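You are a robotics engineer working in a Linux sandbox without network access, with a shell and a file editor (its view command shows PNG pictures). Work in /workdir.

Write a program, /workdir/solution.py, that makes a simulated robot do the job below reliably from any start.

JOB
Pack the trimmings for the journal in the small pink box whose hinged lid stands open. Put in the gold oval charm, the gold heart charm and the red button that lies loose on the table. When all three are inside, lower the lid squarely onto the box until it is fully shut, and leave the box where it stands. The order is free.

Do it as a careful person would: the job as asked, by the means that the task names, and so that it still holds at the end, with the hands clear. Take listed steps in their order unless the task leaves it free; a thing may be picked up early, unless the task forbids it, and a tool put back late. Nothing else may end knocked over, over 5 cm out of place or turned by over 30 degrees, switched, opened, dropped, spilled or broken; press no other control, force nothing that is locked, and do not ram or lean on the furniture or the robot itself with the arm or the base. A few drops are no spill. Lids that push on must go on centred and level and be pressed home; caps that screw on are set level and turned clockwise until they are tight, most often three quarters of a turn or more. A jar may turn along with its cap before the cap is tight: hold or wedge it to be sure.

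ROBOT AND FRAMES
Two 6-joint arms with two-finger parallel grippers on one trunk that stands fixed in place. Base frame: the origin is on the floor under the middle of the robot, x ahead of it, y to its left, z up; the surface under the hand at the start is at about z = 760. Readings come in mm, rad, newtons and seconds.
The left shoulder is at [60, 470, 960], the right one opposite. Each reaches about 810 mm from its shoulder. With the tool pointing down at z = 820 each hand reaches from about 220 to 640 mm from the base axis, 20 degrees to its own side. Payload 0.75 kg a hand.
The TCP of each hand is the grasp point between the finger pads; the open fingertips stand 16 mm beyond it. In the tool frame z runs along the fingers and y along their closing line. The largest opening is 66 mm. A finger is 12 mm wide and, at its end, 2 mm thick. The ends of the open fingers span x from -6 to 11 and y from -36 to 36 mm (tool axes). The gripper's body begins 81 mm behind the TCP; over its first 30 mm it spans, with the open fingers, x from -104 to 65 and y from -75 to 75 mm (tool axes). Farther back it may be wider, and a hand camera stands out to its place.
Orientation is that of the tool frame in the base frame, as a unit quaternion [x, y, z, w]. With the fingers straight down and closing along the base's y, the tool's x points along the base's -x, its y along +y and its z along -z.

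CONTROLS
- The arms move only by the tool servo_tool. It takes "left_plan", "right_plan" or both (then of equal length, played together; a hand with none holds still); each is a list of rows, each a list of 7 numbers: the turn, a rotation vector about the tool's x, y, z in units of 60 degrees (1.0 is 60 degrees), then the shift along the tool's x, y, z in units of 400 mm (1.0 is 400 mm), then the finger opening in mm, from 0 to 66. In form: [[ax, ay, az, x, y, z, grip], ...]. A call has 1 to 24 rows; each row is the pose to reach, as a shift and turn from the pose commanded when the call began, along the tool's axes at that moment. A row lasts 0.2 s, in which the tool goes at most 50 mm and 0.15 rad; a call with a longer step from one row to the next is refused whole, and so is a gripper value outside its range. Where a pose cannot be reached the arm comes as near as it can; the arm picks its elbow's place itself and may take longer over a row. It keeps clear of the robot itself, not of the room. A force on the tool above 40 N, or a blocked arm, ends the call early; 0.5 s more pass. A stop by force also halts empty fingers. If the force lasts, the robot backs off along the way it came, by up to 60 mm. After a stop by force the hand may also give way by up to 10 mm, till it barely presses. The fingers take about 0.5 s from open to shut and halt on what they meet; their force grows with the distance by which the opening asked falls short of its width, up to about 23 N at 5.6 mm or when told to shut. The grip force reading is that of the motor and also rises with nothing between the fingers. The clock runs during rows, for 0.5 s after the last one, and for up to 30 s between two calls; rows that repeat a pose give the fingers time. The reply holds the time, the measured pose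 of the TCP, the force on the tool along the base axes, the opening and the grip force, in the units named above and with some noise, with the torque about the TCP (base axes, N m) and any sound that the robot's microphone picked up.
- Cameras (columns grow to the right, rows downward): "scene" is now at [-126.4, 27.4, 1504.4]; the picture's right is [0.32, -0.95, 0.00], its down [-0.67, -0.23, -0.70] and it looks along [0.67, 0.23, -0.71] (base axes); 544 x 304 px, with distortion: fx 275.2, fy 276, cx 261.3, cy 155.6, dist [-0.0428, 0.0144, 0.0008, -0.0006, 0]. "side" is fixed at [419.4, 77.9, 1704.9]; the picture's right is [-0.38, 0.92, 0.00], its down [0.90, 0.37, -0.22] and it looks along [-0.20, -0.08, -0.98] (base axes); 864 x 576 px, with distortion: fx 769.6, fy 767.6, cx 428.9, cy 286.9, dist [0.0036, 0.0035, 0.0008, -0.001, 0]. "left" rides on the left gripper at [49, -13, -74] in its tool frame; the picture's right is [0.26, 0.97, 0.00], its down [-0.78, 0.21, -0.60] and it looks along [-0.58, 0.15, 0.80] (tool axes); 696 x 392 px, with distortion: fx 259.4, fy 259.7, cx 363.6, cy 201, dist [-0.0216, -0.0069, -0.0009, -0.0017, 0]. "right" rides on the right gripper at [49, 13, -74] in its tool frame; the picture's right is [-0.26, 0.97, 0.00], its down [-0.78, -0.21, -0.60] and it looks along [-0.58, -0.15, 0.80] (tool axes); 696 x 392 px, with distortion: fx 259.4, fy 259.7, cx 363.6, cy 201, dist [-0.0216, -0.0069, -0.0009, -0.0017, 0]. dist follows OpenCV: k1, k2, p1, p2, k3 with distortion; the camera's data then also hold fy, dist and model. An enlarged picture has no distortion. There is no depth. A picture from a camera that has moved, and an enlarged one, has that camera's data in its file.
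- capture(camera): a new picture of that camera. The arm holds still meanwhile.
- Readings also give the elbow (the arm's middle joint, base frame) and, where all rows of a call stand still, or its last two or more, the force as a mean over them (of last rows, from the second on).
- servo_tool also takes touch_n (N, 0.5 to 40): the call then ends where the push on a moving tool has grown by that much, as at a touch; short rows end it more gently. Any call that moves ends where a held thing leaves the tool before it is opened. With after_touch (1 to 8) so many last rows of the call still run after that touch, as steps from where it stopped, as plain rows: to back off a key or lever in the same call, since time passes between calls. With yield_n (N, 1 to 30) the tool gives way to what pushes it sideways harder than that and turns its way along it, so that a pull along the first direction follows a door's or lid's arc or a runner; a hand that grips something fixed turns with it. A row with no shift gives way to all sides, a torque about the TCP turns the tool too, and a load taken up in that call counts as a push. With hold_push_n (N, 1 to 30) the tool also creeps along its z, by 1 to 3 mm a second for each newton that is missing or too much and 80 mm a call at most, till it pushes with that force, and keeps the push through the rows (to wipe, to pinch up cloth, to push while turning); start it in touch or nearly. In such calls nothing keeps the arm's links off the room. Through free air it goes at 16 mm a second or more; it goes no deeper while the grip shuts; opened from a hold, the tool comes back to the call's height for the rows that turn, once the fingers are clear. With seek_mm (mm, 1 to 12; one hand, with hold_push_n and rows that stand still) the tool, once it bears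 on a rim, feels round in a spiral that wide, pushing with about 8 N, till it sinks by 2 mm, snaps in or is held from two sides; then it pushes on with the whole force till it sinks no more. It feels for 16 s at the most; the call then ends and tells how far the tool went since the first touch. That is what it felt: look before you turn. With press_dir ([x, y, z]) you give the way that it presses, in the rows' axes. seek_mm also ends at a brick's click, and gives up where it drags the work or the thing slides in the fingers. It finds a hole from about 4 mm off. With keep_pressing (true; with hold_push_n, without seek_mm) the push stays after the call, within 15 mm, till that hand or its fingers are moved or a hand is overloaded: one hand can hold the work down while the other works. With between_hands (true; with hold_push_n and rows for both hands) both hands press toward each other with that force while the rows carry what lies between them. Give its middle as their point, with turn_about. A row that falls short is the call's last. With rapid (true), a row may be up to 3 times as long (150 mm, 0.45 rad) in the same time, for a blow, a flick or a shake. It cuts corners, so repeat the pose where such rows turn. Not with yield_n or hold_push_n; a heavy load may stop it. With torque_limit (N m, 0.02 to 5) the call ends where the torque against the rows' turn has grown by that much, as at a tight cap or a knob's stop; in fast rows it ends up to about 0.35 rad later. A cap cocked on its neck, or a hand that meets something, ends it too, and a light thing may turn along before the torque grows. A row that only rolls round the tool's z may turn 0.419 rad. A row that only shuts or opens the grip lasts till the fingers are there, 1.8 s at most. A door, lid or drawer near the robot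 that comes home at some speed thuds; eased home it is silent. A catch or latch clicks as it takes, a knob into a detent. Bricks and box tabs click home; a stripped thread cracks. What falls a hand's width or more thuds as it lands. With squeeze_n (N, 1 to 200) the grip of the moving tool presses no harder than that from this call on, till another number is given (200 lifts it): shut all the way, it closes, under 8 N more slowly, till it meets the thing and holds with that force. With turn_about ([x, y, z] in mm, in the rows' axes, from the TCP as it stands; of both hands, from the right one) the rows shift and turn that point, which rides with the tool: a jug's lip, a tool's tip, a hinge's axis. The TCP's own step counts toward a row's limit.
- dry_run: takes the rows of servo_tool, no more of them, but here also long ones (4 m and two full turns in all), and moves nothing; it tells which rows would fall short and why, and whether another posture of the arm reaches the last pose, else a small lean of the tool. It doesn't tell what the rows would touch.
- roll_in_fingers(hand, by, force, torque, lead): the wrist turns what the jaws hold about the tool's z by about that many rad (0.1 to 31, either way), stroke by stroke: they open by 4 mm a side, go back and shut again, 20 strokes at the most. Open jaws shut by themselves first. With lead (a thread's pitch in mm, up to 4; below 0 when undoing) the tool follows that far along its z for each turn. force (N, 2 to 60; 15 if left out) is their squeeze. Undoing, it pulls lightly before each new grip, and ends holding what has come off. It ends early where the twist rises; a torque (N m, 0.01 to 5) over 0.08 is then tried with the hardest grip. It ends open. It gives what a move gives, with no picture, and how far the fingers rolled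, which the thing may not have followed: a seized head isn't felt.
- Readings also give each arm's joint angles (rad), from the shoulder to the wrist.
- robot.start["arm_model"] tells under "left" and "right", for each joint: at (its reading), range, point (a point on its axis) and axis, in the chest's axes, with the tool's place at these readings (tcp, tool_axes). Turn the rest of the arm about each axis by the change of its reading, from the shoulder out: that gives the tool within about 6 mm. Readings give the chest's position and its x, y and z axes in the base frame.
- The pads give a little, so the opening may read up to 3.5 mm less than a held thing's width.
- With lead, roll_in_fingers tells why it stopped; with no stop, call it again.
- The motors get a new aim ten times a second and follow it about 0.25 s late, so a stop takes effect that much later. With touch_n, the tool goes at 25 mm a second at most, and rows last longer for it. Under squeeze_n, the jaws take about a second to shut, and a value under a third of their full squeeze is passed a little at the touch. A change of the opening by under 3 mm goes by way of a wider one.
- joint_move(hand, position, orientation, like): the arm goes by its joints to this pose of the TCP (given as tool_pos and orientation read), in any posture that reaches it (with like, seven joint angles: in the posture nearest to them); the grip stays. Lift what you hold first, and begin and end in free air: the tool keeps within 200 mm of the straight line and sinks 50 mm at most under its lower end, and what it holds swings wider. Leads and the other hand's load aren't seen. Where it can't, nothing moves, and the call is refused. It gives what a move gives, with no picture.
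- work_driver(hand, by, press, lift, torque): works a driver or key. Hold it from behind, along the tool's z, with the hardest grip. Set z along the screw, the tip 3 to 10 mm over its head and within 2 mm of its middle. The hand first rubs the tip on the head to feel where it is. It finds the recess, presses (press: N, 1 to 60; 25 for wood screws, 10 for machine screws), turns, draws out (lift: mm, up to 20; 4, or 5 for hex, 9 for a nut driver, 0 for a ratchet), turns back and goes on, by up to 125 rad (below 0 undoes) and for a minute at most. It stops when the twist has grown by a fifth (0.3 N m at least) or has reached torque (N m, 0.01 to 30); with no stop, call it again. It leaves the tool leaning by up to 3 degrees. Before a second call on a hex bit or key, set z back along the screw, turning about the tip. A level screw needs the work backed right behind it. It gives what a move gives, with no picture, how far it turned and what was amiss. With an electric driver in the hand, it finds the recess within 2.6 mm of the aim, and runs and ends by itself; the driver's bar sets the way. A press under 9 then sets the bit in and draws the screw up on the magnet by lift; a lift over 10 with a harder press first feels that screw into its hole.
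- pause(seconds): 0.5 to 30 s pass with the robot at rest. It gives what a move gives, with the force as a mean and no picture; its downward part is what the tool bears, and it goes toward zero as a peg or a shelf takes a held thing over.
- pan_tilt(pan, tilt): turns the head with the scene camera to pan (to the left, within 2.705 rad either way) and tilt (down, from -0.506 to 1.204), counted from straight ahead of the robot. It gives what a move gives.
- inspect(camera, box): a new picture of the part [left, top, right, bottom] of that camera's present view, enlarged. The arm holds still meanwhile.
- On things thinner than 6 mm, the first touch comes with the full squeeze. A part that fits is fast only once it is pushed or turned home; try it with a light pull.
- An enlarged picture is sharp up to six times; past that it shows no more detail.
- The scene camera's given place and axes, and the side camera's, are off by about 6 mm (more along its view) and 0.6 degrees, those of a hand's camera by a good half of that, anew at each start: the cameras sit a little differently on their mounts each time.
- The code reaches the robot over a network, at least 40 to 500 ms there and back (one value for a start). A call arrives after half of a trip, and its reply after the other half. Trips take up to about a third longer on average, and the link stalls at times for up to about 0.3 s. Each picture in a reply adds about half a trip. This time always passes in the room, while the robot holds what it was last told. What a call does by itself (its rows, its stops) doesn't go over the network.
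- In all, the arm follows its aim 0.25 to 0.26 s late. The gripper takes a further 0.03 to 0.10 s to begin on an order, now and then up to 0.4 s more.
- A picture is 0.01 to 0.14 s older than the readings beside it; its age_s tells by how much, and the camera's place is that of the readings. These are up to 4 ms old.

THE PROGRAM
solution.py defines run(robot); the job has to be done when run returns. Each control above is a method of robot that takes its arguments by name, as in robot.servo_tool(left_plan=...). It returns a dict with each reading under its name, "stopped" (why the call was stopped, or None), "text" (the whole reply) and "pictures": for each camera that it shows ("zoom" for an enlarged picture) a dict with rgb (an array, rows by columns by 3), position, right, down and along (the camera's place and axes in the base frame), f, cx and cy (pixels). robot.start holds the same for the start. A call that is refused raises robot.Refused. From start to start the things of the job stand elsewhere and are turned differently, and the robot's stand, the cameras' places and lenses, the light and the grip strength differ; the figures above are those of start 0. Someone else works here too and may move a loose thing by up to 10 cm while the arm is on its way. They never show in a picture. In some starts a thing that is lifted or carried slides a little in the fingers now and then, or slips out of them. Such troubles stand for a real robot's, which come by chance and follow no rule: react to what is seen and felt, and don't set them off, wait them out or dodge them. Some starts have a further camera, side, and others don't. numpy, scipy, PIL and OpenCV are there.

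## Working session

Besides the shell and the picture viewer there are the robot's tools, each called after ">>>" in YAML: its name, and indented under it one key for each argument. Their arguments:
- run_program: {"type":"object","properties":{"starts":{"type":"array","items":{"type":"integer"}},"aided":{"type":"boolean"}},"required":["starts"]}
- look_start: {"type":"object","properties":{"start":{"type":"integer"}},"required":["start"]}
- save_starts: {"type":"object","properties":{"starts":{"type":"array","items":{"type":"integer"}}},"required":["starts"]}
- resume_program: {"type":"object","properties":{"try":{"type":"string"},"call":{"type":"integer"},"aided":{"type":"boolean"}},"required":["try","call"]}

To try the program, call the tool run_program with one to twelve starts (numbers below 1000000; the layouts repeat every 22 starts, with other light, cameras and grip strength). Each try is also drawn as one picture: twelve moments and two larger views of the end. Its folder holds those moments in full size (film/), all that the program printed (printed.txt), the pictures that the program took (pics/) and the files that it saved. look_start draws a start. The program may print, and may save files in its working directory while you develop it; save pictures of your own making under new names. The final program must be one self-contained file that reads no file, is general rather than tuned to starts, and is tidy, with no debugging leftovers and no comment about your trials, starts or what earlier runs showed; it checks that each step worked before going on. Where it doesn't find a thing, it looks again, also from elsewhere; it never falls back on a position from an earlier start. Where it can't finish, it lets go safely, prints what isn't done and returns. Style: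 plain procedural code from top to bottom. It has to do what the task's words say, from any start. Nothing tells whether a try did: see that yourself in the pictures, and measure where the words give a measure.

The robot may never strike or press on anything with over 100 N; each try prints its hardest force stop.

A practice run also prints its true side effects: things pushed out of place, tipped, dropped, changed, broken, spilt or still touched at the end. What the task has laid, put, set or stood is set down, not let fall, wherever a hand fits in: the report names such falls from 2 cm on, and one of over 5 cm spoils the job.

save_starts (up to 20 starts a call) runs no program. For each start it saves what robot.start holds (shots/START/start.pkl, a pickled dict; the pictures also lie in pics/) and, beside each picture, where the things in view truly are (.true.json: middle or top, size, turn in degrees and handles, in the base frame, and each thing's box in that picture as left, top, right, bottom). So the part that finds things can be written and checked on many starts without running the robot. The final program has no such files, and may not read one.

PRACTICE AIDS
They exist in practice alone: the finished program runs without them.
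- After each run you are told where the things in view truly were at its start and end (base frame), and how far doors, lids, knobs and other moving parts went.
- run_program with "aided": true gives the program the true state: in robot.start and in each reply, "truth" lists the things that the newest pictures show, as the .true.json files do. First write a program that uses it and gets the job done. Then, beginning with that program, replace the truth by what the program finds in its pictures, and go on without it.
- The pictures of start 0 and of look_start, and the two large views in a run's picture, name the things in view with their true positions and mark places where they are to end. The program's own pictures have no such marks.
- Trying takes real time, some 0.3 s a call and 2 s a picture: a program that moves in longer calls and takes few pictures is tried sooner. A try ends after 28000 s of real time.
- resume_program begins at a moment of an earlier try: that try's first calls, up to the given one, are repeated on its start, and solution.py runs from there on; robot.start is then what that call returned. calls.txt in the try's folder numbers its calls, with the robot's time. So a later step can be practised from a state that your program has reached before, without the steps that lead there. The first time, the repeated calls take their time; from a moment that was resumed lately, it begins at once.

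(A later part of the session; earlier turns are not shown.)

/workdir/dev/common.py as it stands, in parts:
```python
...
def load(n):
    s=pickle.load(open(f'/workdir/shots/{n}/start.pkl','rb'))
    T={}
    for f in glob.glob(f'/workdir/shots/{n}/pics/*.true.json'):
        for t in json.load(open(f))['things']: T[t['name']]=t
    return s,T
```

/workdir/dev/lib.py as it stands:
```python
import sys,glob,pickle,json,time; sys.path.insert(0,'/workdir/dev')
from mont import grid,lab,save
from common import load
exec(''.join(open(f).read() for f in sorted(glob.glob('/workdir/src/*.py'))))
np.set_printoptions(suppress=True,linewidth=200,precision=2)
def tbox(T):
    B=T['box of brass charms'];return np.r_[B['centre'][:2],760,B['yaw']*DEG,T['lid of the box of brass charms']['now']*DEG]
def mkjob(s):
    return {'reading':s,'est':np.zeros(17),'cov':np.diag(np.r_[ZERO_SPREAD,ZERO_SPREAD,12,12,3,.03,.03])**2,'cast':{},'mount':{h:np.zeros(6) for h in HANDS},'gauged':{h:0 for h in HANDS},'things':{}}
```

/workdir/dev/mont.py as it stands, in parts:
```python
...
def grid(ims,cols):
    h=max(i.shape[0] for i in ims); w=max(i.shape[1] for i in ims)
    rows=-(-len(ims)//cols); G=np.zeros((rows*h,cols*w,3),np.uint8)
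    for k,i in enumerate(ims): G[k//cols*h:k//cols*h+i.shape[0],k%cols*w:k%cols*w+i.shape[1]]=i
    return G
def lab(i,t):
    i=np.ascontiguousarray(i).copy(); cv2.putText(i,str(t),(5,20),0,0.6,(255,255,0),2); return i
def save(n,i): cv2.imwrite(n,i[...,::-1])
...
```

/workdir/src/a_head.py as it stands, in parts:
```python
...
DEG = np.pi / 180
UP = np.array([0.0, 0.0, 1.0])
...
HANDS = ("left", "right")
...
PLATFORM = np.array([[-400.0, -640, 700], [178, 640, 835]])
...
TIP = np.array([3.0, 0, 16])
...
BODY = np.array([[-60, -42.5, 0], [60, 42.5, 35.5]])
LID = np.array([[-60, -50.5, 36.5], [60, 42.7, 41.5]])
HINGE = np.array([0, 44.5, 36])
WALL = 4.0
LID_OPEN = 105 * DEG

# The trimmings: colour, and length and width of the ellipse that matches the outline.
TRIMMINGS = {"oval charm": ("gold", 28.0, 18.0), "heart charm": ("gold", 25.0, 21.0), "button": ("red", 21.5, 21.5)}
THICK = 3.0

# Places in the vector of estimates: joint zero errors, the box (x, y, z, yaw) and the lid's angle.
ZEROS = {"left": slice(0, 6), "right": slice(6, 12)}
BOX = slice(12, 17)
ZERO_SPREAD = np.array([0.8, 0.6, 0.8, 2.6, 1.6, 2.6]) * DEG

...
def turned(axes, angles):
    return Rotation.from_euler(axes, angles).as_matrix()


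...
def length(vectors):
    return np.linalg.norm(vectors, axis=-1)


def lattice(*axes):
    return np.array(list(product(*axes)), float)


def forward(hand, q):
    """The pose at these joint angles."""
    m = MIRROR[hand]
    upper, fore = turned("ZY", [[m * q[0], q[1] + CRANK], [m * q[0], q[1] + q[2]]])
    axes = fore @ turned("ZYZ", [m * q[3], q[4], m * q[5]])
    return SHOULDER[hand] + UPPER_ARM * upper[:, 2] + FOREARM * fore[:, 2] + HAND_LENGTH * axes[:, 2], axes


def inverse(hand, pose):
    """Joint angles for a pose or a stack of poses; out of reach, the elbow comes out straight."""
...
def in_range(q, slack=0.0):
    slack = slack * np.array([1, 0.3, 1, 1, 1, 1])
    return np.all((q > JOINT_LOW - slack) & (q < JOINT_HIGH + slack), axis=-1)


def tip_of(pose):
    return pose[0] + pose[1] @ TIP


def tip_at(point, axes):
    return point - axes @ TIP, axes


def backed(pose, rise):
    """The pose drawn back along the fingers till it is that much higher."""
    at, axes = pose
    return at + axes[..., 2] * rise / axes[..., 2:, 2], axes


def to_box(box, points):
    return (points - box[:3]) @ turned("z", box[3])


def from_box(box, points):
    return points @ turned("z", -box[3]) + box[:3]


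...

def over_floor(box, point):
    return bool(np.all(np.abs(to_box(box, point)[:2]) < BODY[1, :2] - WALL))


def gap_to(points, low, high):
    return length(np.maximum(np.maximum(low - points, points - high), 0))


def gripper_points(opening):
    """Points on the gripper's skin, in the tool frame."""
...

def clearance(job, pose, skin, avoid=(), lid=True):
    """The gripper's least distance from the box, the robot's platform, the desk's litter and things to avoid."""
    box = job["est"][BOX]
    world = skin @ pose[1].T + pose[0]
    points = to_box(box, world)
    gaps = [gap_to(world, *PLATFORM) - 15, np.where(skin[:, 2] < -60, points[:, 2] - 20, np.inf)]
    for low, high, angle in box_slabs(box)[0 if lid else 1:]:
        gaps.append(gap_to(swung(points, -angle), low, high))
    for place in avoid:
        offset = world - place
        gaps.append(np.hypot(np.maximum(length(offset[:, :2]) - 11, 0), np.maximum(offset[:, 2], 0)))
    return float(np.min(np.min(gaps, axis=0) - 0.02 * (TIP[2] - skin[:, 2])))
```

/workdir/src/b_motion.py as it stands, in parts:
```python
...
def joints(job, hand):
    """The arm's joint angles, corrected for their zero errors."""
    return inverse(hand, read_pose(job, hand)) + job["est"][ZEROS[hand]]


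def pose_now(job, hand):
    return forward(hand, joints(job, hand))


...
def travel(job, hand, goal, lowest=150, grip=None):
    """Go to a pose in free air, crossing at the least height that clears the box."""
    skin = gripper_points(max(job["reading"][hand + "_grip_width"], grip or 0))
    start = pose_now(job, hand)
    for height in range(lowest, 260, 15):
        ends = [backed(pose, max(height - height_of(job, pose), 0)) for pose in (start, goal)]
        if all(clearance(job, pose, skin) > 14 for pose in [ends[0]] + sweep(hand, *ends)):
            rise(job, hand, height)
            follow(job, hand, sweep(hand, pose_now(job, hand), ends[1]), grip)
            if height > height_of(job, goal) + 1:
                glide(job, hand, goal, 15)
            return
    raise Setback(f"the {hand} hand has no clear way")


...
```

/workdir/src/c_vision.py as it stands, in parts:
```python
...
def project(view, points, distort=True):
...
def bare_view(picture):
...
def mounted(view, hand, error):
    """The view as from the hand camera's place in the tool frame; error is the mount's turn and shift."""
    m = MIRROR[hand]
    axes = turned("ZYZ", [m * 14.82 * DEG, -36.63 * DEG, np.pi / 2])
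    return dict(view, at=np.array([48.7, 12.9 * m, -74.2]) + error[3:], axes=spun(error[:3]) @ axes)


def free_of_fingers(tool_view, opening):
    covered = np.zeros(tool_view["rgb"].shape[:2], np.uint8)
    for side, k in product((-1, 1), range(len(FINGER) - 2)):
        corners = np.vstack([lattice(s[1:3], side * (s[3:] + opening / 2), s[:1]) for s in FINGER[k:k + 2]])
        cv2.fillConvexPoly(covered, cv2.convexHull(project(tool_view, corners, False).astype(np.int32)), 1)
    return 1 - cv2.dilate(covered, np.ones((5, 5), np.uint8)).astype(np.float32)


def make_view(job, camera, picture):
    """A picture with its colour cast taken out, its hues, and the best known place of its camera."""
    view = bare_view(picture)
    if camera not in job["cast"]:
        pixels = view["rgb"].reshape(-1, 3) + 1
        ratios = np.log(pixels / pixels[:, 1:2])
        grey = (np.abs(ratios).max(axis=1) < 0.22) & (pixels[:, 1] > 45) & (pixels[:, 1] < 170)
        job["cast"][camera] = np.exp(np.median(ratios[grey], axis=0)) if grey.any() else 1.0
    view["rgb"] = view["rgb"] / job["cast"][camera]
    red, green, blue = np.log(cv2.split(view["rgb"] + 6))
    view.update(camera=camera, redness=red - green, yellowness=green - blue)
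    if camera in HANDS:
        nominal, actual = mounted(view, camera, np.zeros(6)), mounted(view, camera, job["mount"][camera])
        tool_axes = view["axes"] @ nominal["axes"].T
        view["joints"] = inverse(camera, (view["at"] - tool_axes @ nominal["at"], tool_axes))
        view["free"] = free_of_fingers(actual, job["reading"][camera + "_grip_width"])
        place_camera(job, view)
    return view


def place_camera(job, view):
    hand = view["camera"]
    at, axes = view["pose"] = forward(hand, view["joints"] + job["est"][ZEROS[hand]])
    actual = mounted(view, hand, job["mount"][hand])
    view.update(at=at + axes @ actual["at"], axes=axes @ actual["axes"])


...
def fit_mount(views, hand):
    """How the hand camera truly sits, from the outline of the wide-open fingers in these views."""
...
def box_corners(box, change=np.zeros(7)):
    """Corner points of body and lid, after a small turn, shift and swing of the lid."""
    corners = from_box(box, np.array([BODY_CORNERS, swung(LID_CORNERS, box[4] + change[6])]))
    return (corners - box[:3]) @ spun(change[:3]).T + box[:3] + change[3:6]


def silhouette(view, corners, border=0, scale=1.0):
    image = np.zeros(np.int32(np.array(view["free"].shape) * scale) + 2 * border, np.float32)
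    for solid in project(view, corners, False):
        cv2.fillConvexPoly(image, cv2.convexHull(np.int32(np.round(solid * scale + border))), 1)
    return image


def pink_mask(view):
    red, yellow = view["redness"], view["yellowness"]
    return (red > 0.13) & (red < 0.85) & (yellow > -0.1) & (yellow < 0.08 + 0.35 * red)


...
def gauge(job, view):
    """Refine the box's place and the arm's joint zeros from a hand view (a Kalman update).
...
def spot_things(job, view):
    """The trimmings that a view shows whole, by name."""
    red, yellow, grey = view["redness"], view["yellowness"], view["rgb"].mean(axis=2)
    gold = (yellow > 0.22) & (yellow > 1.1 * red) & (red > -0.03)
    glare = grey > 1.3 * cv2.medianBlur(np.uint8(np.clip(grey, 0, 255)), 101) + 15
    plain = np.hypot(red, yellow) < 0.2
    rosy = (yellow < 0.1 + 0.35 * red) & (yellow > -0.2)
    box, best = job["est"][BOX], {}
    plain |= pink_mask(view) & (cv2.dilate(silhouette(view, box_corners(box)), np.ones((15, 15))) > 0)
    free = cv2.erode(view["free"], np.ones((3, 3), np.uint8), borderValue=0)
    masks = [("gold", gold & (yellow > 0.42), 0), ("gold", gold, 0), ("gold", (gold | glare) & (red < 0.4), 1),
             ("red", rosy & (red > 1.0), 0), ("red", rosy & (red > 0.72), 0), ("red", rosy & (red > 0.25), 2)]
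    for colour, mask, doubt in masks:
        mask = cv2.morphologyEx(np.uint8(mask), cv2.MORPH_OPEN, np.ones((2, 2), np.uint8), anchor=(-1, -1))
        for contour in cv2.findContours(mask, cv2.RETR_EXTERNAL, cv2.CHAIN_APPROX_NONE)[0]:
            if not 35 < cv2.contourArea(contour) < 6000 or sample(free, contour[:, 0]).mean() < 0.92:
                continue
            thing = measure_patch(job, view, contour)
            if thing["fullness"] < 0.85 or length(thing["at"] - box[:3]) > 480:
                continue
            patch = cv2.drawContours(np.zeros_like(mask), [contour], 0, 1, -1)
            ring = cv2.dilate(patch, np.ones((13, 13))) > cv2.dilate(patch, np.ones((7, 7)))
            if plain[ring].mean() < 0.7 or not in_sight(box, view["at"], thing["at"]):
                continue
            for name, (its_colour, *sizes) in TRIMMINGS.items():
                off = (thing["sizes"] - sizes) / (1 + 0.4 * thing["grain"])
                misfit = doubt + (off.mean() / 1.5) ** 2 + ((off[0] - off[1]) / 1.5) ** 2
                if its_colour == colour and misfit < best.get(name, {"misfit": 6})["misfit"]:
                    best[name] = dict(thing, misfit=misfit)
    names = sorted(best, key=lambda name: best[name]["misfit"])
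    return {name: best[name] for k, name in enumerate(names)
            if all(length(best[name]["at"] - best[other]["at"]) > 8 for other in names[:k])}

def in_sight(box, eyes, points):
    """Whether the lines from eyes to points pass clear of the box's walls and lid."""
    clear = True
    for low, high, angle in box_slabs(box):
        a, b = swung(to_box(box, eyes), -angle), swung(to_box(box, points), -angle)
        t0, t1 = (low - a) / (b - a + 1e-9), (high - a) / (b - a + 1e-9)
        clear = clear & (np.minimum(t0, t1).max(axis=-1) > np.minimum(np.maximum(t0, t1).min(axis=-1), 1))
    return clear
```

View /workdir/start0/pics/000_side.png

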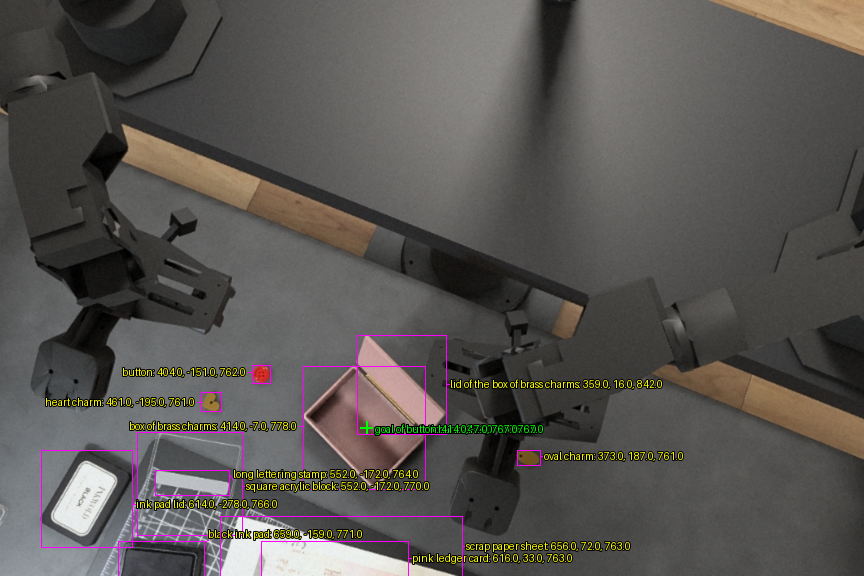

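View /workdir/start0/pics/000_left.png

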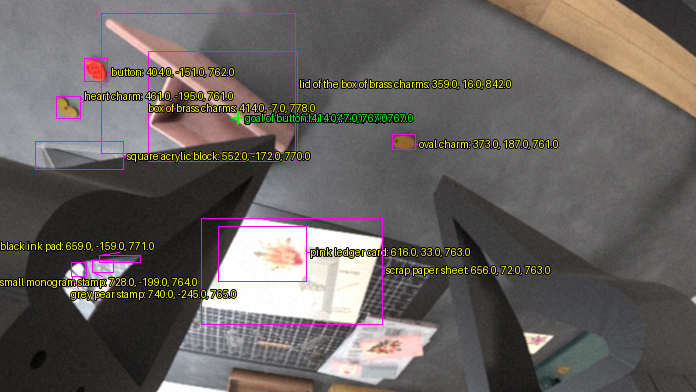

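```bash
cd /workdir && cat dev/common.py dev/mont.py; cat shots/0/pics/*side.true.json | head -120; ls runs/003_start0; head -30 runs/003_start0/calls.txt; nproc
```

```text
import pickle, json, glob, numpy as np
def load(n):
    s=pickle.load(open(f'/workdir/shots/{n}/start.pkl','rb'))
    T={}
    for f in glob.glob(f'/workdir/shots/{n}/pics/*.true.json'):
        for t in json.load(open(f))['things']: T[t['name']]=t
    return s,T
import sys; sys.path.insert(0,'/workdir/dev')
from common import *
import cv2
def proj(p,X):
    X=np.atleast_2d(X)-p['position']
    x=X@p['right']/(X@p['along']); y=X@p['down']/(X@p['along'])
    k1,k2,p1,p2,k3=p.get('dist',[0]*5)
    r2=x*x+y*y; d=1+k1*r2+k2*r2*r2
    return np.c_[p['cx']+p['f']*(x*d+2*p1*x*y+p2*(r2+2*x*x)),p['cy']+p.get('fy',p['f'])*(y*d+p1*(r2+2*y*y)+2*p2*x*y)]
def ortho(p,c,half=300,z=760,sc=1.0):
    n=int(2*half*sc)
    u=(np.arange(n)-n/2)/sc
    Y,X=np.meshgrid(c[1]-u,c[0]-u)
    q=proj(p,np.c_[X.ravel(),Y.ravel(),np.full(n*n,z)]).astype(np.float32).reshape(n,n,2)
    return cv2.remap(p['rgb'],q[...,0],q[...,1],cv2.INTER_LINEAR)
def grid(ims,cols):
    h=max(i.shape[0] for i in ims); w=max(i.shape[1] for i in ims)
    rows=-(-len(ims)//cols); G=np.zeros((rows*h,cols*w,3),np.uint8)
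    for k,i in enumerate(ims): G[k//cols*h:k//cols*h+i.shape[0],k%cols*w:k%cols*w+i.shape[1]]=i
    return G
def lab(i,t):
    i=np.ascontiguousarray(i).copy(); cv2.putText(i,str(t),(5,20),0,0.6,(255,255,0),2); return i
def save(n,i): cv2.imwrite(n,i[...,::-1])
if __name__=='__main__':
    ims=[];sc=[]
    for n in range(22):
        s,T=load(n)
        ims.append(lab(ortho(s['pictures']['side'],T['box of brass charms']['centre'],sc=0.55),n))
        sc.append(lab(s['pictures']['scene']['rgb'],n))
    save('dev/m_side.png',grid(ims,6)); save('dev/m_scene.png',grid(sc[10:22],3))
{"time_s": 0.0, "things": [{"name": "oval charm", "centre": [373.0, 187.0, 761.0], "size": [18.0, 28.0, 3.0], "yaw": -171.0, "tilt": 0, "foot_top_z": [760.0, 763.0], "box": [517, 450, 540, 465]}, {"name": "box of brass charms", "centre": [414.0, -7.0, 778.0], "size": [120.0, 85.0, 36.0], "yaw": 68.0, "tilt": 0, "foot_top_z": [760.0, 796.0], "box": [303, 366, 425, 489]}, {"name": "heart charm", "centre": [461.0, -195.0, 761.0], "size": [26.0, 23.0, 3.0], "yaw": 48.0, "tilt": 0, "foot_top_z": [760.0, 763.0], "box": [201, 392, 221, 411]}, {"name": "button", "centre": [404.0, -151.0, 762.0], "size": [22.0, 21.0, 4.0], "yaw": 116.0, "tilt": 0, "foot_top_z": [760.0, 764.0], "box": [252, 365, 270, 383]}, {"name": "lid of the box of brass charms", "centre": [359.0, 16.0, 842.0], "moves": "turns", "axis": [-0.38, -0.93, 0.0], "pivot": [373.0, 10.0, 796.0], "now": 105.0, "shut_open": [0.0, 105.0], "box": [357, 335, 446, 434]}, {"name": "square acrylic block", "centre": [552.0, -172.0, 770.0], "size": [102.0, 102.0, 10.0], "yaw": -77.0, "tilt": 0, "foot_top_z": [765.0, 775.0], "box": [137, 432, 242, 535]}, {"name": "long lettering stamp", "centre": [552.0, -172.0, 764.0], "size": [88.0, 15.0, 3.0], "yaw": 103.0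, "tilt": 180, "foot_top_z": [762.0, 765.0], "box": [155, 470, 229, 495]}, {"name": "ink pad lid", "centre": [614.0, -278.0, 766.0], "size": [92.0, 69.0, 13.0], "yaw": -4.0, "tilt": 0, "foot_top_z": [760.0, 773.0], "box": [41, 450, 132, 547]}, {"name": "pink ledger card", "centre": [616.0, 33.0, 763.0], "size": [166.0, 103.0, 0.0], "yaw": -82.0, "tilt": 0, "foot_top_z": [763.0, 763.0], "box": [261, 541, 408, 578]}, {"name": "black ink pad", "centre": [659.0, -159.0, 771.0], "size": [92.0, 69.0, 17.0], "yaw": -74.0, "tilt": 0, "foot_top_z": [762.0, 779.0], "box": [118, 541, 204, 578]}, {"name": "scrap paper sheet", "centre": [656.0, 72.0, 763.0], "corners": [[789.0, -74.0, 763.0], [746.0, 249.0, 763.0], [522.0, 219.0, 763.0], [565.0, -104.0, 763.0]], "top_z": 764.0, "own_corners": [[522.0, 219.0, 763.0], [565.0, -104.0, 763.0], [789.0, -74.0, 763.0], [746.0, 249.0, 763.0]], "lies_open": 1.0, "box": [220, 516, 462, 578]}, {"name": "small monogram stamp", "centre": [728.0, -199.0, 764.0], "size": [33.0, 22.0, 3.0], "yaw": -106.0, "tilt": 0, "foot_top_z": [762.0, 765.0]}, {"name": "grey pear stamp", "centre": [740.0, -245.0, 765.0], "size": [38.0, 49.0, 5.0], "yaw": -90.0, "tilt": 174, "foot_top_z": [760.0, 769.0]}]}calls.txt
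film
film.png
log.pkl
pics
printed.txt
solution.py
1 0.1 s inspect
2 0.3 s inspect
3 0.5 s dry_run
4 2.7 s servo_tool
5 5.7 s servo_tool
6 5.8 s capture
7 7.5 s pause
8 8.9 s servo_tool
9 9.0 s capture
10 10.3 s servo_tool
11 10.4 s capture
12 11.7 s servo_tool
13 12.9 s servo_tool
14 14.1 s servo_tool
15 15.3 s servo_tool
16 16.5 s servo_tool
17 17.8 s servo_tool
18 19.0 s servo_tool
19 20.2 s servo_tool
20 21.4 s servo_tool
21 22.6 s servo_tool
22 23.9 s servo_tool
23 25.1 s servo_tool
24 25.2 s capture
25 25.4 s inspect
26 26.2 s servo_tool
27 27.3 s servo_tool
28 27.4 s capture
29 28.5 s servo_tool
30 28.6 s capture
2
```

```bash
cd /workdir/dev && cat > t_false.py <<'E'
from lib import *
ims=[]
for d in sorted(glob.glob('/workdir/runs/005*')):
    L=pickle.load(open(d+'/log.pkl','rb'));T={t['name']:t for t in L[0][1]['truth']};tb=tbox(T)
    job=mkjob(L[0][1]);job['est'][BOX]=tb+[10,-8,0,.02,.02]
    for h in HANDS:
        P=[r['pictures'][h] for t,r,c in L if h in r.get('pictures',{}) and c[h][2]>60]
        V=[bare_view(p) for p in P]
        ref=fit_mount(V[:8],h)
        E=np.array([fit_mount([V[0]]+V[k:k+3],h)-ref for k in (2,5,8,11)])
        print(d[-7:],h,abs(E[:,3:]).max(0))
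        job['mount'][h]=ref;make_view(job,h,P[0])
        for p in P[1:]:
            v=make_view(job,h,p);gauge(job,v)
            S=spot_things(job,v)
            for n in S:
                tp=from_box(job['est'][BOX],to_box(tb,np.array(T[n]['centre'])))
                if length((S[n]['at']-tp)[:2])>12:
                    c=project(v,S[n]['at']);print('  ',len(ims),n,S[n]['at'],S[n]['sizes'],S[n]['misfit'],S[n]['grain'])
                    ims.append(lab(cv2.resize(cv2.getRectSubPix(p['rgb'],(80,80),tuple(map(float,c))),None,fx=3,fy=3),f'{len(ims)} {n}'))
save('m.png',grid(ims,5))
for n in (0,17):
    s,T=load(n);print(s['left_tool_pos'],s['right_tool_pos'],s['head pan, tilt'],s['pictures']['scene']['position'],s['pictures']['scene']['along'])
print([tuple(load(n)[0]['head pan, tilt']) for n in range(22)])
E
python t_false.py; python -c "import scipy,cv2,numpy;print(scipy.__version__,cv2.__version__,numpy.__version__)"
```

```text
start12 left [0.11 0.32 0.31]
start12 right [0.2  0.24 0.06]
start13 left [0.07 0.18 0.07]
   0 heart charm [353.58 -11.31 764.55] [21.31 19.13] 3.553528964489426 0.9615879112785246
start13 right [0.04 0.08 0.07]
   1 oval charm [360.53  -1.37 765.2 ] [28.51 21.05] 3.183742504633341 0.9961967725239743
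   2 heart charm [365.07   5.39 765.33] [23.17 20.42] 1.6706960306935303 1.0357886543380987
start19 left [0.1  0.17 0.25]
   3 oval charm [756.48 115.36 758.52] [24.27 15.17] 2.9878878411523617 1.5231385485350695
start19 right [0.16 0.33 0.12]
   4 heart charm [355.42 122.14 761.05] [24.61 21.68] 0.2127784368357152 1.3992124296795003
_start2 left [0.06 0.09 0.12]
_start2 right [0.04 0.2  0.05]
   5 oval charm [ 460.45 -119.76  761.65] [24.18 12.62] 4.672284773705989 1.2468721593860612
   6 oval charm [ 458.51 -117.91  761.64] [23.57 13.78] 3.933374576011726 1.1405676895657735
start29 left [0.07 0.09 0.14]
start29 right [0.09 0.33 0.06]
start33 left [0.07 0.05 0.09]
   7 oval charm [186.52 -63.68 762.52] [30.98 19.23] 2.7768448482212587 0.9197853801521731
   8 oval charm [494.56 215.7  755.98] [27.1  17.24] 0.14172388251759882 1.2265477625329777
start33 right [0.09 0.2  0.02]
_start5 left [0.09 0.11 0.07]
   9 heart charm [520.66 156.31 764.58] [25.29 19.03] 0.879225703268826 1.7939632059864166
_start5 right [0.03 0.12 0.04]
_start8 left [0.07 0.07 0.21]
_start8 right [0.05 0.17 0.02]
[334.5, 115.1, 981.5] [370.1, -194.5, 1020.0] [0.328, 0.791] [-126.4   27.4 1504.4] [ 0.67  0.23 -0.71]
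[286.3, -41.7, 979.3] [304.4, -465.7, 1066.8] [-0.541, 0.801] [-134.5  -43.6 1503.5] [ 0.6  -0.36 -0.72]
[(0.328, 0.791), (0.099, 1.011), (-0.051, 0.997), (0.438, 0.948), (0.272, 1.077), (-0.161, 1.04), (-0.442, 0.714), (-0.152, 0.937), (-0.188, 0.916), (-0.208, 1.079), (0.136, 0.822), (-0.311, 0.918), (0.183, 1.035), (0.443, 0.88), (0.157, 0.967), (-0.145, 0.761), (-0.138, 0.759), (-0.541, 0.801), (0.058, 1.038), (-0.209, 0.901), (0.269, 0.953), (0.49, 1.15)]
1.16.1 4.12.0 2.3.5
```

View /workdir/dev/m.png

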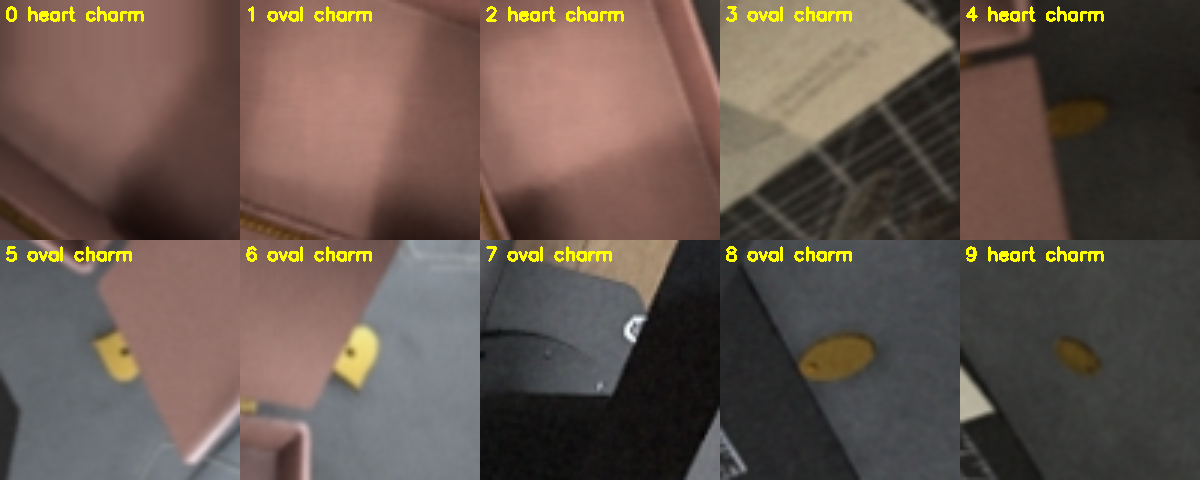

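```bash
cd /workdir && python - <<'E'
import re
def sub(f,a,b):
    s=open(f).read(); assert s.count(a)==1,(f,a,s.count(a)); open(f,'w').write(s.replace(a,b))
f='src/a_head.py'
s=open(f).read()
s=s[:s.index('def clearance(')]+'''def clearance(box, pose, skin, avoid=()):
    """The gripper's least distance from the box, the robot's platform, the desk's litter and places to avoid."""
    world = skin @ pose[1].T + pose[0]
    points = to_box(box, world)
    gaps = [gap_to(world, *PLATFORM) - 15, np.where(skin[:, 2] < -60, points[:, 2] - 20, np.inf),
            gap_to(swung(points, -box[4]), *LID)] + [gap_to(points, *wall) for wall in WALLS]
    for place in avoid:
        offset = world - place
        gaps.append(np.hypot(np.maximum(length(offset[:, :2]) - 11, 0), np.maximum(offset[:, 2], 0)))
    return float(np.min(np.min(gaps, axis=0) - 0.02 * (TIP[2] - skin[:, 2])))


def in_sight(box, eye, points):
    """Whether the lines from an eye to these points pass clear of the box's walls and lid."""
    clear = True
    for (low, high), angle in zip([LID, *WALLS], [box[4], 0, 0, 0, 0]):
        a, b = swung(to_box(box, eye), -angle), swung(to_box(box, points), -angle)
        t0, t1 = (low - a) / (b - a + 1e-9), (high - a) / (b - a + 1e-9)
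        clear = clear & (np.minimum(t0, t1).max(axis=-1) > np.minimum(np.maximum(t0, t1).min(axis=-1), 1))
    return clear
'''
i=s.index('def to_box');j=s.index('def over_floor')
s=s[:i]+'''def box_axes(box):
    c, s = np.cos(box[3]), np.sin(box[3])
    return np.array([[c, -s, 0], [s, c, 0], [0, 0, 1]])


def to_box(box, points):
    return (points - box[:3]) @ box_axes(box)


def from_box(box, points):
    return points @ box_axes(box).T + box[:3]


def rebased(pose, old_box, new_box):
    """A pose that was planned for one place of the box, carried over to another."""
    return from_box(new_box, to_box(old_box, pose[0])), box_axes(new_box) @ box_axes(old_box).T @ pose[1]


def swung(points, angle):
    """Points in the box's frame, carried along with the lid as it opens by that angle."""
    c, s = np.cos(angle), np.sin(angle)
    return (points - HINGE) @ np.array([[1, 0, 0], [0, c, -s], [0, s, c]]) + HINGE


'''+s[j:]
s=s.replace('''WALL = 4.0
''','''WALL = 4.0
WALLS = np.array([[BODY[0], (-56, 42.5, 35.5)], [BODY[0], (60, -38.5, 35.5)],
                  [(56, -42.5, 0), BODY[1]], [(-60, 38.5, 0), BODY[1]]])
''')
open(f,'w').write(s)

f='src/b_motion.py'
sub(f,'clearance(job, pose, skin)','clearance(job["est"][BOX], pose, skin)')

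f='src/c_vision.py'
s=open(f).read()
s=s[:s.index('\n\ndef in_sight')]
open(f,'w').write(s)
sub(f,'''        nominal, actual = mounted(view, camera, np.zeros(6)), mounted(view, camera, job["mount"][camera])
''','''        nominal = mounted(view, camera, np.zeros(6))
''')
sub(f,'''        view["free"] = free_of_fingers(actual, job["reading"][camera + "_grip_width"])
''','''        view["opening"] = job["reading"][camera + "_grip_width"]
''')
sub(f,'''axes=axes @ actual["axes"])''','''axes=axes @ actual["axes"], free=free_of_fingers(actual, view["opening"]))''')
sub(f,'''    glare = grey > 1.3 * cv2.medianBlur(np.uint8(np.clip(grey, 0, 255)), 101) + 15
    plain = np.hypot(red, yellow) < 0.2
    rosy = (yellow < 0.1 + 0.35 * red) & (yellow > -0.2)
    box, best = job["est"][BOX], {}
    plain |= pink_mask(view) & (cv2.dilate(silhouette(view, box_corners(box)), np.ones((15, 15))) > 0)
''','''    rosy = (yellow < 0.1 + 0.35 * red) & (yellow > -0.2)
    box, best = job["est"][BOX], {}
    of_box = pink_mask(view) & (cv2.dilate(silhouette(view, box_corners(box)), np.ones((15, 15))) > 0)
    glare = (grey > 1.3 * cv2.medianBlur(np.uint8(np.clip(grey, 0, 255)), 101) + 15) & ~of_box
    plain = (np.hypot(red, yellow) < 0.2) | of_box
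''')
sub(f,'''            if plain[ring].mean() < 0.7 or not in_sight(box, view["at"], thing["at"]):
''','''            contrast = np.log((view["rgb"][patch > 0].mean(axis=0) + 6) / (view["rgb"][ring].mean(axis=0) + 6))
            rim = thing["at"] + 1.1 * np.pad(thing["outline"], ((0, 0), (0, 1)))
            if plain[ring].mean() < 0.7 or length(contrast) < 0.3 or in_sight(box, view["at"], rim).mean() < 0.9:
''')
E
cat > src/d_plan.py <<'E'
# ---------------------------------------------------------------- choosing poses

def crowding(gap):
    return np.inf if gap < 2.5 else (max(16 - gap, 0) / 3.5) ** 2


def strain(q):
    """The cost of postures: infinite out of the joints' ranges, high near a stretched elbow or a straight wrist."""
    cost = (np.maximum(0.85 - q[..., 2], 0) / 0.2) ** 2 + (np.maximum(0.6 - q[..., 4], 0) / 0.2) ** 2
    return np.where(in_range(q), cost + 0.1 * q[..., 5] ** 2, np.inf)


def cheapest(costs, extra_cost):
    """The least total of cost and extra cost, and its index; the extra is worked out only where it can matter."""
    best = (np.inf, 0)
    for k in np.argsort(costs):
        if costs[k] >= 0.85 * best[0]:
            break
        best = min(best, (costs[k] + extra_cost(k), k))
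    return best


def leaning(most, lean_step, yaw_step):
    """Tool axes with the fingers down, turned all round and leaning every way; angles in degrees."""
    leans = range(-most, most + 1, lean_step)
    angles = lattice(leans, leans, range(0, 360, yaw_step))
    return turned("XYZ", (angles[length(angles[:, :2]) < 1.13 * most] + [0, 180, 0]) * DEG)


def plan_look(job, hand, points, unlike=()):
    """A safe pose from which the hand camera sees these points, in a posture unlike the given ones."""
    box, skin, middle = job["est"][BOX], gripper_points(66), points.mean(axis=0)
    axes = leaning(20, 10, 30)
    at = backed((middle - axes @ [10, 0, 16], axes), box[2] + SAFE_HEIGHT + 15 - middle[2])[0]
    q = inverse(hand, (at, axes))
    costs = strain(q) + 20 * (1 + axes[:, 2, 2]) + 0.3 * length(q - joints(job, hand))
    for used in unlike:
        costs += 8 * np.exp(-np.sum(((q - used) / [0.3, 0.3, 0.4, 0.5, 0.5, 1.4]) ** 2, axis=1) / 2)
    camera = mounted({}, hand, np.zeros(6))["at"]

    def extra_cost(k):
        hidden = 1 - in_sight(box, at[k] + axes[k] @ camera, points).mean()
        return 30 * hidden + crowding(clearance(box, (at[k], axes[k]), skin) - 15)
    cost, k = cheapest(costs, extra_cost)
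    return cost, (at[k], axes[k])


def grasps(job, thing, axes):
    """For a stack of tool axes: TCP positions that set the fingertips on the table to either side of a thing,
    its width between them, and how far the two points of contact are from facing each other."""
    closing = axes[:, :2, 1]
    along = thing["outline"] @ closing.T
    weights = [np.exp((side - side.max(axis=0)) / 0.7) for side in (along, -along)]
    one, other = [w.T @ thing["outline"] / w.sum(axis=0)[:, None] for w in weights]
    middle = np.c_[thing["at"][:2] + (one + other) / 2, np.full(len(axes), job["est"][BOX][2])]
    low_corner = axes @ TIP - axes[:, :, 0] * np.clip(15 * axes[:, 2:, 0], -4.5, 4.5)
    return middle - low_corner, np.ptp(along, axis=0), np.sum((one - other) * closing[:, ::-1] * [1, -1], axis=1)


def plan_pick(job, hand, name):
    """The cost, tool axes and opening of the best grasp of a thing on the table."""
    box, thing = job["est"][BOX], job["things"][name]
    avoid = [other["at"] for other in job["things"].values() if length(other["at"] - thing["at"]) > 15]
    angles = lattice(range(0, 360, 10), range(-40, 41, 5))
    axes = turned("ZY", (angles + [0, 180]) * DEG)
    at, widths, skews = grasps(job, thing, axes)
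    costs = strain(inverse(hand, (at, axes))) + (angles[:, 1] / 12) ** 2 + (skews / 3) ** 2 + widths / 3
    costs[~in_range(inverse(hand, backed((at, axes), SAFE_HEIGHT)))] = np.inf
    plans = []
    for spare, penalty in ((20, 0), (10, 6)):
        opening = round(widths.min() + spare)
        skin = gripper_points(opening)
        cost, k = cheapest(np.where(widths < opening - 0.7 * spare, costs + penalty, np.inf), lambda k: crowding(
            min(clearance(box, backed((at[k], axes[k]), height), skin, avoid) for height in (0, 25, 50, 90))))
        plans.append((cost, axes[k], opening))
    return min(plans, key=lambda plan: plan[0])


def load_points(grasp_axes):
    """The rim of a thing that was picked up with these tool axes, in the tool frame."""
    angles = np.arange(0, 360, 45) * DEG
    return 14 * np.c_[np.cos(angles), np.sin(angles), 0 * angles] @ grasp_axes + TIP


def plan_drop(job, hand, load, spots):
    """The cost and pose of the best way to set a held thing down on one of these spots."""
    box, skin = job["est"][BOX], np.vstack([gripper_points(RELEASE), load])
    taken = [job["things"][name]["at"] for name in job["packed"] if name in job["things"]]
    axes = leaning(40, 10, 20)
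    heights = -np.min((skin[skin[:, 2] > 0] - TIP) @ axes[:, 2].T, axis=0)
    crowded = sum((np.maximum(30 - length(spots - place), 0) / 6) ** 2 for place in taken) + np.zeros(len(spots))
    spot, turn = np.int32(lattice(range(len(spots)), range(len(axes)))).T
    at, axes = tip_at(spots[spot] + np.outer(heights[turn], UP), axes[turn])
    costs = strain(inverse(hand, (at, axes))) + (heights[turn] / 6) ** 2 + crowded[spot]
    costs[~in_range(inverse(hand, backed((at, axes), SAFE_HEIGHT)), 0.1)] = np.inf

    def extra_cost(k):
        gap = clearance(box, (at[k], axes[k]), skin)
        return crowding(gap if gap < 2.5 else min(gap, clearance(box, backed((at[k], axes[k]), 28), skin)))
    cost, k = cheapest(costs, extra_cost)
    return cost, (at[k], axes[k])


def floor_spots(box):
    return from_box(box, lattice((-30, -15, 0, 15, 30), (-16, 0, 14), [WALL]))


def plan_carry(job, hand, goal, load):
    """Poses that bring a held thing to just above a goal pose, low over the table and round the lid; or None."""
    box, start = job["est"][BOX], pose_now(job, hand)
    skin = np.vstack([gripper_points(job["reading"][hand + "_grip_width"]), load])
    q0, q1 = inverse(hand, start), inverse(hand, goal)
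    first, last = to_box(box, tip_of(start))[:2], to_box(box, tip_of(goal))[:2]
    detours = [[]] + [[(side * 115, y) for y in ys] for side in (-1, 1) for ys in ([-10], [-60], [125, -10])]
    routes = [np.array([first, *detour, last]) for detour in detours]
    options = list(product(routes, ((0, 1), (0, 0.4), (0.3, 0.7), (0.6, 1))))

    def path(k):
        route, turning = options[k]
        marks = np.r_[0, np.cumsum(length(np.diff(route, axis=0)))]
        count = int(max(marks[-1] / 14, np.max(np.abs(q1 - q0)) / 0.12 / np.ptp(turning))) + 1
        poses = []
        for t in np.arange(1, count + 1) / count:
            axes = forward(hand, q0 + (q1 - q0) * np.interp(t, turning, (0, 1)))[1]
            point = np.array([np.interp(t * marks[-1], marks, values) for values in route.T])
            height = np.interp(gap_to(point, *BODY[:, :2]), (35, 85), (OVER_RIM, OVER_TABLE))
            poses.append(tip_at(from_box(box, np.r_[point, height - np.min((load - TIP) @ axes[2])]), axes))
        return poses

    def extra_cost(k):
        poses = path(k)
        if not all(in_range(inverse(hand, pose), 0.1) for pose in poses):
            return np.inf
        return crowding(min(clearance(box, pose, skin) for pose in poses))
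    cost, k = cheapest([length(np.diff(route, axis=0)).sum() / 100 for route, _ in options], extra_cost)
    return path(k) if cost < np.inf else None


def lid_stroke(box, grasp, angle, radius=None):
    """Pose and opening with the lid's edge loosely between the fingers, the front fingertip at that angle and
    radius about the hinge. grasp is: lean to the front, lean to the side, half turn, place along the hinge."""
    lean, side_lean, flip, along = grasp
    radius = radius or np.interp(angle, (4 * DEG, 30 * DEG), (86, 80))
    slant = np.arcsin(min(radius, 87) / 95 * np.cos(lean + angle))
    depth = 95 * np.cos(slant) - min(radius, 87) * np.sin(lean + angle)
    slack = np.interp(angle, (box[4] - 25 * DEG, box[4] - 10 * DEG), (9, 24))
    opening = min(4 * np.ceil((depth * abs(np.tan(slant)) + (5 + slack) / np.cos(slant)) / 4), 64)
    axes = box_axes(box) @ turned("XYZ", [lean, np.pi + side_lean, flip])
    front_tip = HINGE + [along, -radius * np.cos(angle), radius * np.sin(angle) + 5 * abs(np.sin(side_lean))]
    return tip_at(from_box(box, front_tip + opening / 2 * np.array([0, np.cos(lean), np.sin(lean)])), axes), opening


def plan_lid(job, hand):
    """The cost of the best grasp for lowering the lid (see lid_stroke), and that grasp."""
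    box, skin = job["est"][BOX], gripper_points(40)
    options = lattice((10, 15, 20, 25, 30, 35), range(-40, 41, 10), (0, 180), (-36, -18, 0, 18, 36))
    costs = np.sum(((options - [20, 0, 0, 0]) / [7, 22, np.inf, 30]) ** 2, axis=1)
    options[:, :3] *= DEG
    angles = np.linspace(box[4] - 9 * DEG, 4 * DEG, 5)

    def extra_cost(k):
        poses = [lid_stroke(box, options[k], angle)[0] for angle in angles]
        ends = [backed(poses[0], 50), lid_stroke(box, options[k], angles[-1], 108)[0]]
        cost = max(strain(inverse(hand, pose)) for pose in poses + ends)
        return cost + (0 if cost == np.inf else crowding(min(
            clearance(np.r_[box[:4], angle + 9 * DEG], pose, skin[skin[:, 2] < -60]) for angle, pose in zip(angles, poses))))
    cost, k = cheapest(costs, extra_cost)
    return cost, options[k]
E
python - <<'E'
f='/workdir/src/a_head.py'
s=open(f).read()
s=s.replace('''THICK = 3.0
''','''THICK = 3.0

# Heights over the table: for free travel, and for a carried thing, which stays low in case it slips.
SAFE_HEIGHT, OVER_RIM, OVER_TABLE = 150, 45, 22
RELEASE = 32
''')
open(f,'w').write(s)
E
cat > dev/t_plan.py <<'E'
from lib import *
def fake(t):
    a=np.linspace(0,2*np.pi,60);o=np.c_[np.cos(a),np.sin(a)]*np.array(t['size'][:2])/2
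    return {'at':np.array(t['centre']),'outline':o@turned('z',t['yaw']*DEG)[:2,:2].T}
def lean(a): return round(np.degrees(np.arccos(-a[2,2])))
if __name__=='__main__':
  for n in range(22):
    s,T=load(n);job=mkjob(s);job['est'][BOX]=box=tbox(T);job['packed']=set()
    job['things']={k:fake(T[k]) for k in TRIMMINGS if k in T}
    o=f'{n:2d} '
    for h in HANDS:
        t0=time.time();P=[plan_pick(job,h,k) for k in job['things']];t1=time.time()
        c,p=plan_drop(job,h,load_points(np.diag([-1,1,-1])),floor_spots(box));t2=time.time()
        cl,g=plan_lid(job,h);t3=time.time()
        ck,_=plan_look(job,h,floor_spots(box))
        o+=f'{h[0]} pick '+' '.join(f'{p[0]:4.0f}/{lean(p[1]):2d}' for p in P)+f' drop {c:4.1f}/{lean(p[1]):2d} lid {cl:4.1f} {np.int32(np.round(g*[57.3,57.3,57.3,1]))} look {ck:3.1f} t {t1-t0:.1f} {t2-t1:.1f} {t3-t2:.1f} | '
    print(o,flush=True)
E
cd dev && python t_plan.py
```

```text
 0 l pick    7/ 0  inf/40  inf/40 drop  inf/44 lid  6.7 [ 10  40 180  18] look 0.6 t 0.1 2.0 0.3 | r pick  inf/40    8/ 0    7/ 0 drop  3.2/14 lid  0.6 [ 20 -10   0 -18] look 0.6 t 0.0 1.4 0.0 | 
 1 l pick   14/20   19/35    9/15 drop  2.6/22 lid  0.0 [20  0  0  0] look 0.2 t 0.2 1.7 0.0 | r pick  inf/40    8/ 0    7/ 0 drop  2.6/22 lid  2.5 [ 25  20 180  18] look 0.9 t 0.0 0.7 0.1 | 
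 2 l pick    6/ 0  inf/40    8/ 0 drop  2.5/20 lid  0.3 [ 20 -10   0   0] look 0.6 t 0.1 1.1 0.0 | r pick  inf/40   14/25    8/ 0 drop  2.2/22 lid  0.0 [ 20   0 180   0] look 0.2 t 0.8 1.3 0.0 | 
 3 l pick    6/ 0   15/30    8/10 drop  5.7/10 lid  2.9 [ 10 -10 180   0] look 0.3 t 0.0 2.6 0.1 | r pick  inf/40    8/ 5    7/ 0 drop  2.3/20 lid  0.9 [ 20 -20   0   0] look 0.9 t 0.0 0.7 0.0 | 
 4 l pick    6/ 0  inf/40   16/35 drop 14.9/14 lid  5.5 [10 30  0  0] look 0.5 t 0.0 2.6 0.2 | r pick  inf/40    8/ 0    7/ 0 drop 17.4/41 lid  2.2 [ 20 -30   0 -18] look 1.8 t 0.0 1.1 0.1 | 
 5 l pick    6/ 0  inf/40  inf/40 drop  5.8/28 lid  1.9 [ 15  20 180  18] look 0.5 t 0.0 2.7 0.1 | r pick  inf/40    8/ 0    7/ 0 drop  5.3/14 lid  1.4 [ 20 -20   0 -18] look 0.6 t 0.0 2.5 0.1 | 
 6 l pick    6/ 0  inf/40  inf/40 drop 16.9/22 lid  5.9 [15 40  0 18] look 0.8 t 0.0 2.4 0.3 | r pick  inf/40    8/ 0    7/ 0 drop 12.0/31 lid  3.0 [ 15 -30   0   0] look 0.9 t 0.0 1.9 0.1 | 
 7 l pick    8/10   14/25   14/30 drop  2.0/14 lid  0.1 [20  0  0  0] look 0.2 t 0.0 1.4 0.0 | r pick   15/20    8/ 0    7/ 0 drop  1.5/14 lid  3.3 [ 30   0 180   0] look 0.9 t 0.0 0.4 0.2 | 
 8 l pick    7/ 0   18/35   12/15 drop  2.5/20 lid  0.1 [20  0  0  0] look 0.3 t 0.3 1.4 0.0 | r pick   38/40    8/ 0   10/10 drop  5.9/31 lid  1.2 [ 20  20 180  18] look 1.5 t 0.2 1.2 0.0 | 
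 9 l pick    7/ 0  inf/40   17/30 drop  inf/44 lid  inf [ 10 -40   0 -36] look 0.9 t 0.2 1.9 0.3 | r pick  inf/40    8/ 0    7/ 0 drop  3.3/22 lid  0.9 [ 20 -20   0   0] look 0.9 t 0.0 1.3 0.0 | 
10 l pick    6/ 0   13/25   11/15 drop  4.0/22 lid  1.9 [ 15  20 180  18] look 0.8 t 0.4 1.6 0.1 | r pick  inf/40   12/25    8/ 5 drop  inf/44 lid  7.4 [ 10 -40 180 -18] look 0.9 t 1.0 1.6 0.3 | 
11 l pick    6/ 0  inf/40  inf/40 drop 11.0/36 lid  3.7 [15 30  0 18] look 0.8 t 0.0 1.8 0.1 | r pick  inf/40    8/ 0    7/ 0 drop  2.2/20 lid  0.0 [20  0  0  0] look 0.2 t 0.0 1.4 0.0 | 
12 l pick  inf/40   17/35   16/35 drop  4.2/22 lid  0.9 [ 15 -10   0   0] look 0.2 t 0.7 2.3 0.0 | r pick  inf/40    8/ 0    7/ 0 drop  2.4/20 lid  1.4 [ 20 -20   0 -18] look 0.9 t 0.0 0.7 0.0 | 
13 l pick    7/ 0  inf/40  inf/40 drop  1.5/14 lid  0.1 [ 20   0 180   0] look 0.5 t 0.0 0.7 0.0 | r pick  inf/40    8/ 0    7/ 0 drop 12.4/ 0 lid  inf [ 10 -40   0 -36] look 0.5 t 0.0 2.7 0.4 | 
14 l pick   30/25  inf/40   11/10 drop 11.0/10 lid  3.8 [ 10 -20 180   0] look 0.3 t 0.7 2.9 0.2 | r pick  inf/40    8/ 0    9/ 0 drop  2.5/20 lid  0.3 [ 20 -10   0   0] look 0.6 t 0.1 1.1 0.0 | 
15 l pick   14/25   13/20  inf/40 drop  2.5/20 lid  0.0 [20  0  0  0] look 0.2 t 0.2 1.7 0.0 | r pick  inf/40    8/ 0    7/ 0 drop  6.8/22 lid  1.6 [ 20  20 180  18] look 1.5 t 0.0 1.2 0.0 | 
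16 l pick   11/25  inf/40    8/10 drop  2.3/20 lid  0.0 [20  0  0  0] look 0.2 t 0.2 1.3 0.0 | r pick  inf/40    8/ 0    7/ 0 drop  2.5/22 lid  1.8 [ 20  20 180  18] look 0.9 t 0.0 0.6 0.1 | 
17 l pick  inf/40  inf/40  inf/40 drop  inf/44 lid  inf [ 10 -40   0 -36] look inf t 0.0 0.0 0.3 | r pick    8/10    9/ 0   13/20 drop  1.7/14 lid  0.0 [ 20   0 180   0] look 0.3 t 0.9 1.3 0.0 | 
18 l pick    6/ 0   14/20   10/20 drop  2.4/20 lid  0.2 [ 20 -10   0   0] look 0.6 t 0.0 1.1 0.0 | r pick  inf/40    8/ 0    7/ 0 drop  2.3/22 lid  1.0 [ 20  20 180   0] look 0.8 t 0.0 0.8 0.0 | 
19 l pick   13/30  inf/40  inf/40 drop  4.2/22 lid  1.6 [ 15 -20   0   0] look 0.6 t 0.3 1.8 0.0 | r pick  inf/40    8/ 0    7/ 0 drop  1.5/14 lid  0.2 [20  0  0  0] look 0.6 t 0.0 0.7 0.0 | 
20 l pick    6/ 0   29/40   12/25 drop 12.4/ 0 lid  5.2 [ 10 -20 180   0] look 0.3 t 0.0 2.6 0.3 | r pick  inf/40    8/ 0    7/ 0 drop  1.5/14 lid  0.2 [ 20 -10   0   0] look 0.6 t 0.0 0.6 0.0 | 
21 l pick   36/25   18/30   10/15 drop  2.2/14 lid  0.8 [ 20  10 180  18] look 0.5 t 0.6 1.2 0.0 | r pick  inf/40    8/ 0    9/ 5 drop  inf/44 lid  inf [ 10 -40   0 -36] look 1.8 t 0.2 0.8 0.4 | 
```

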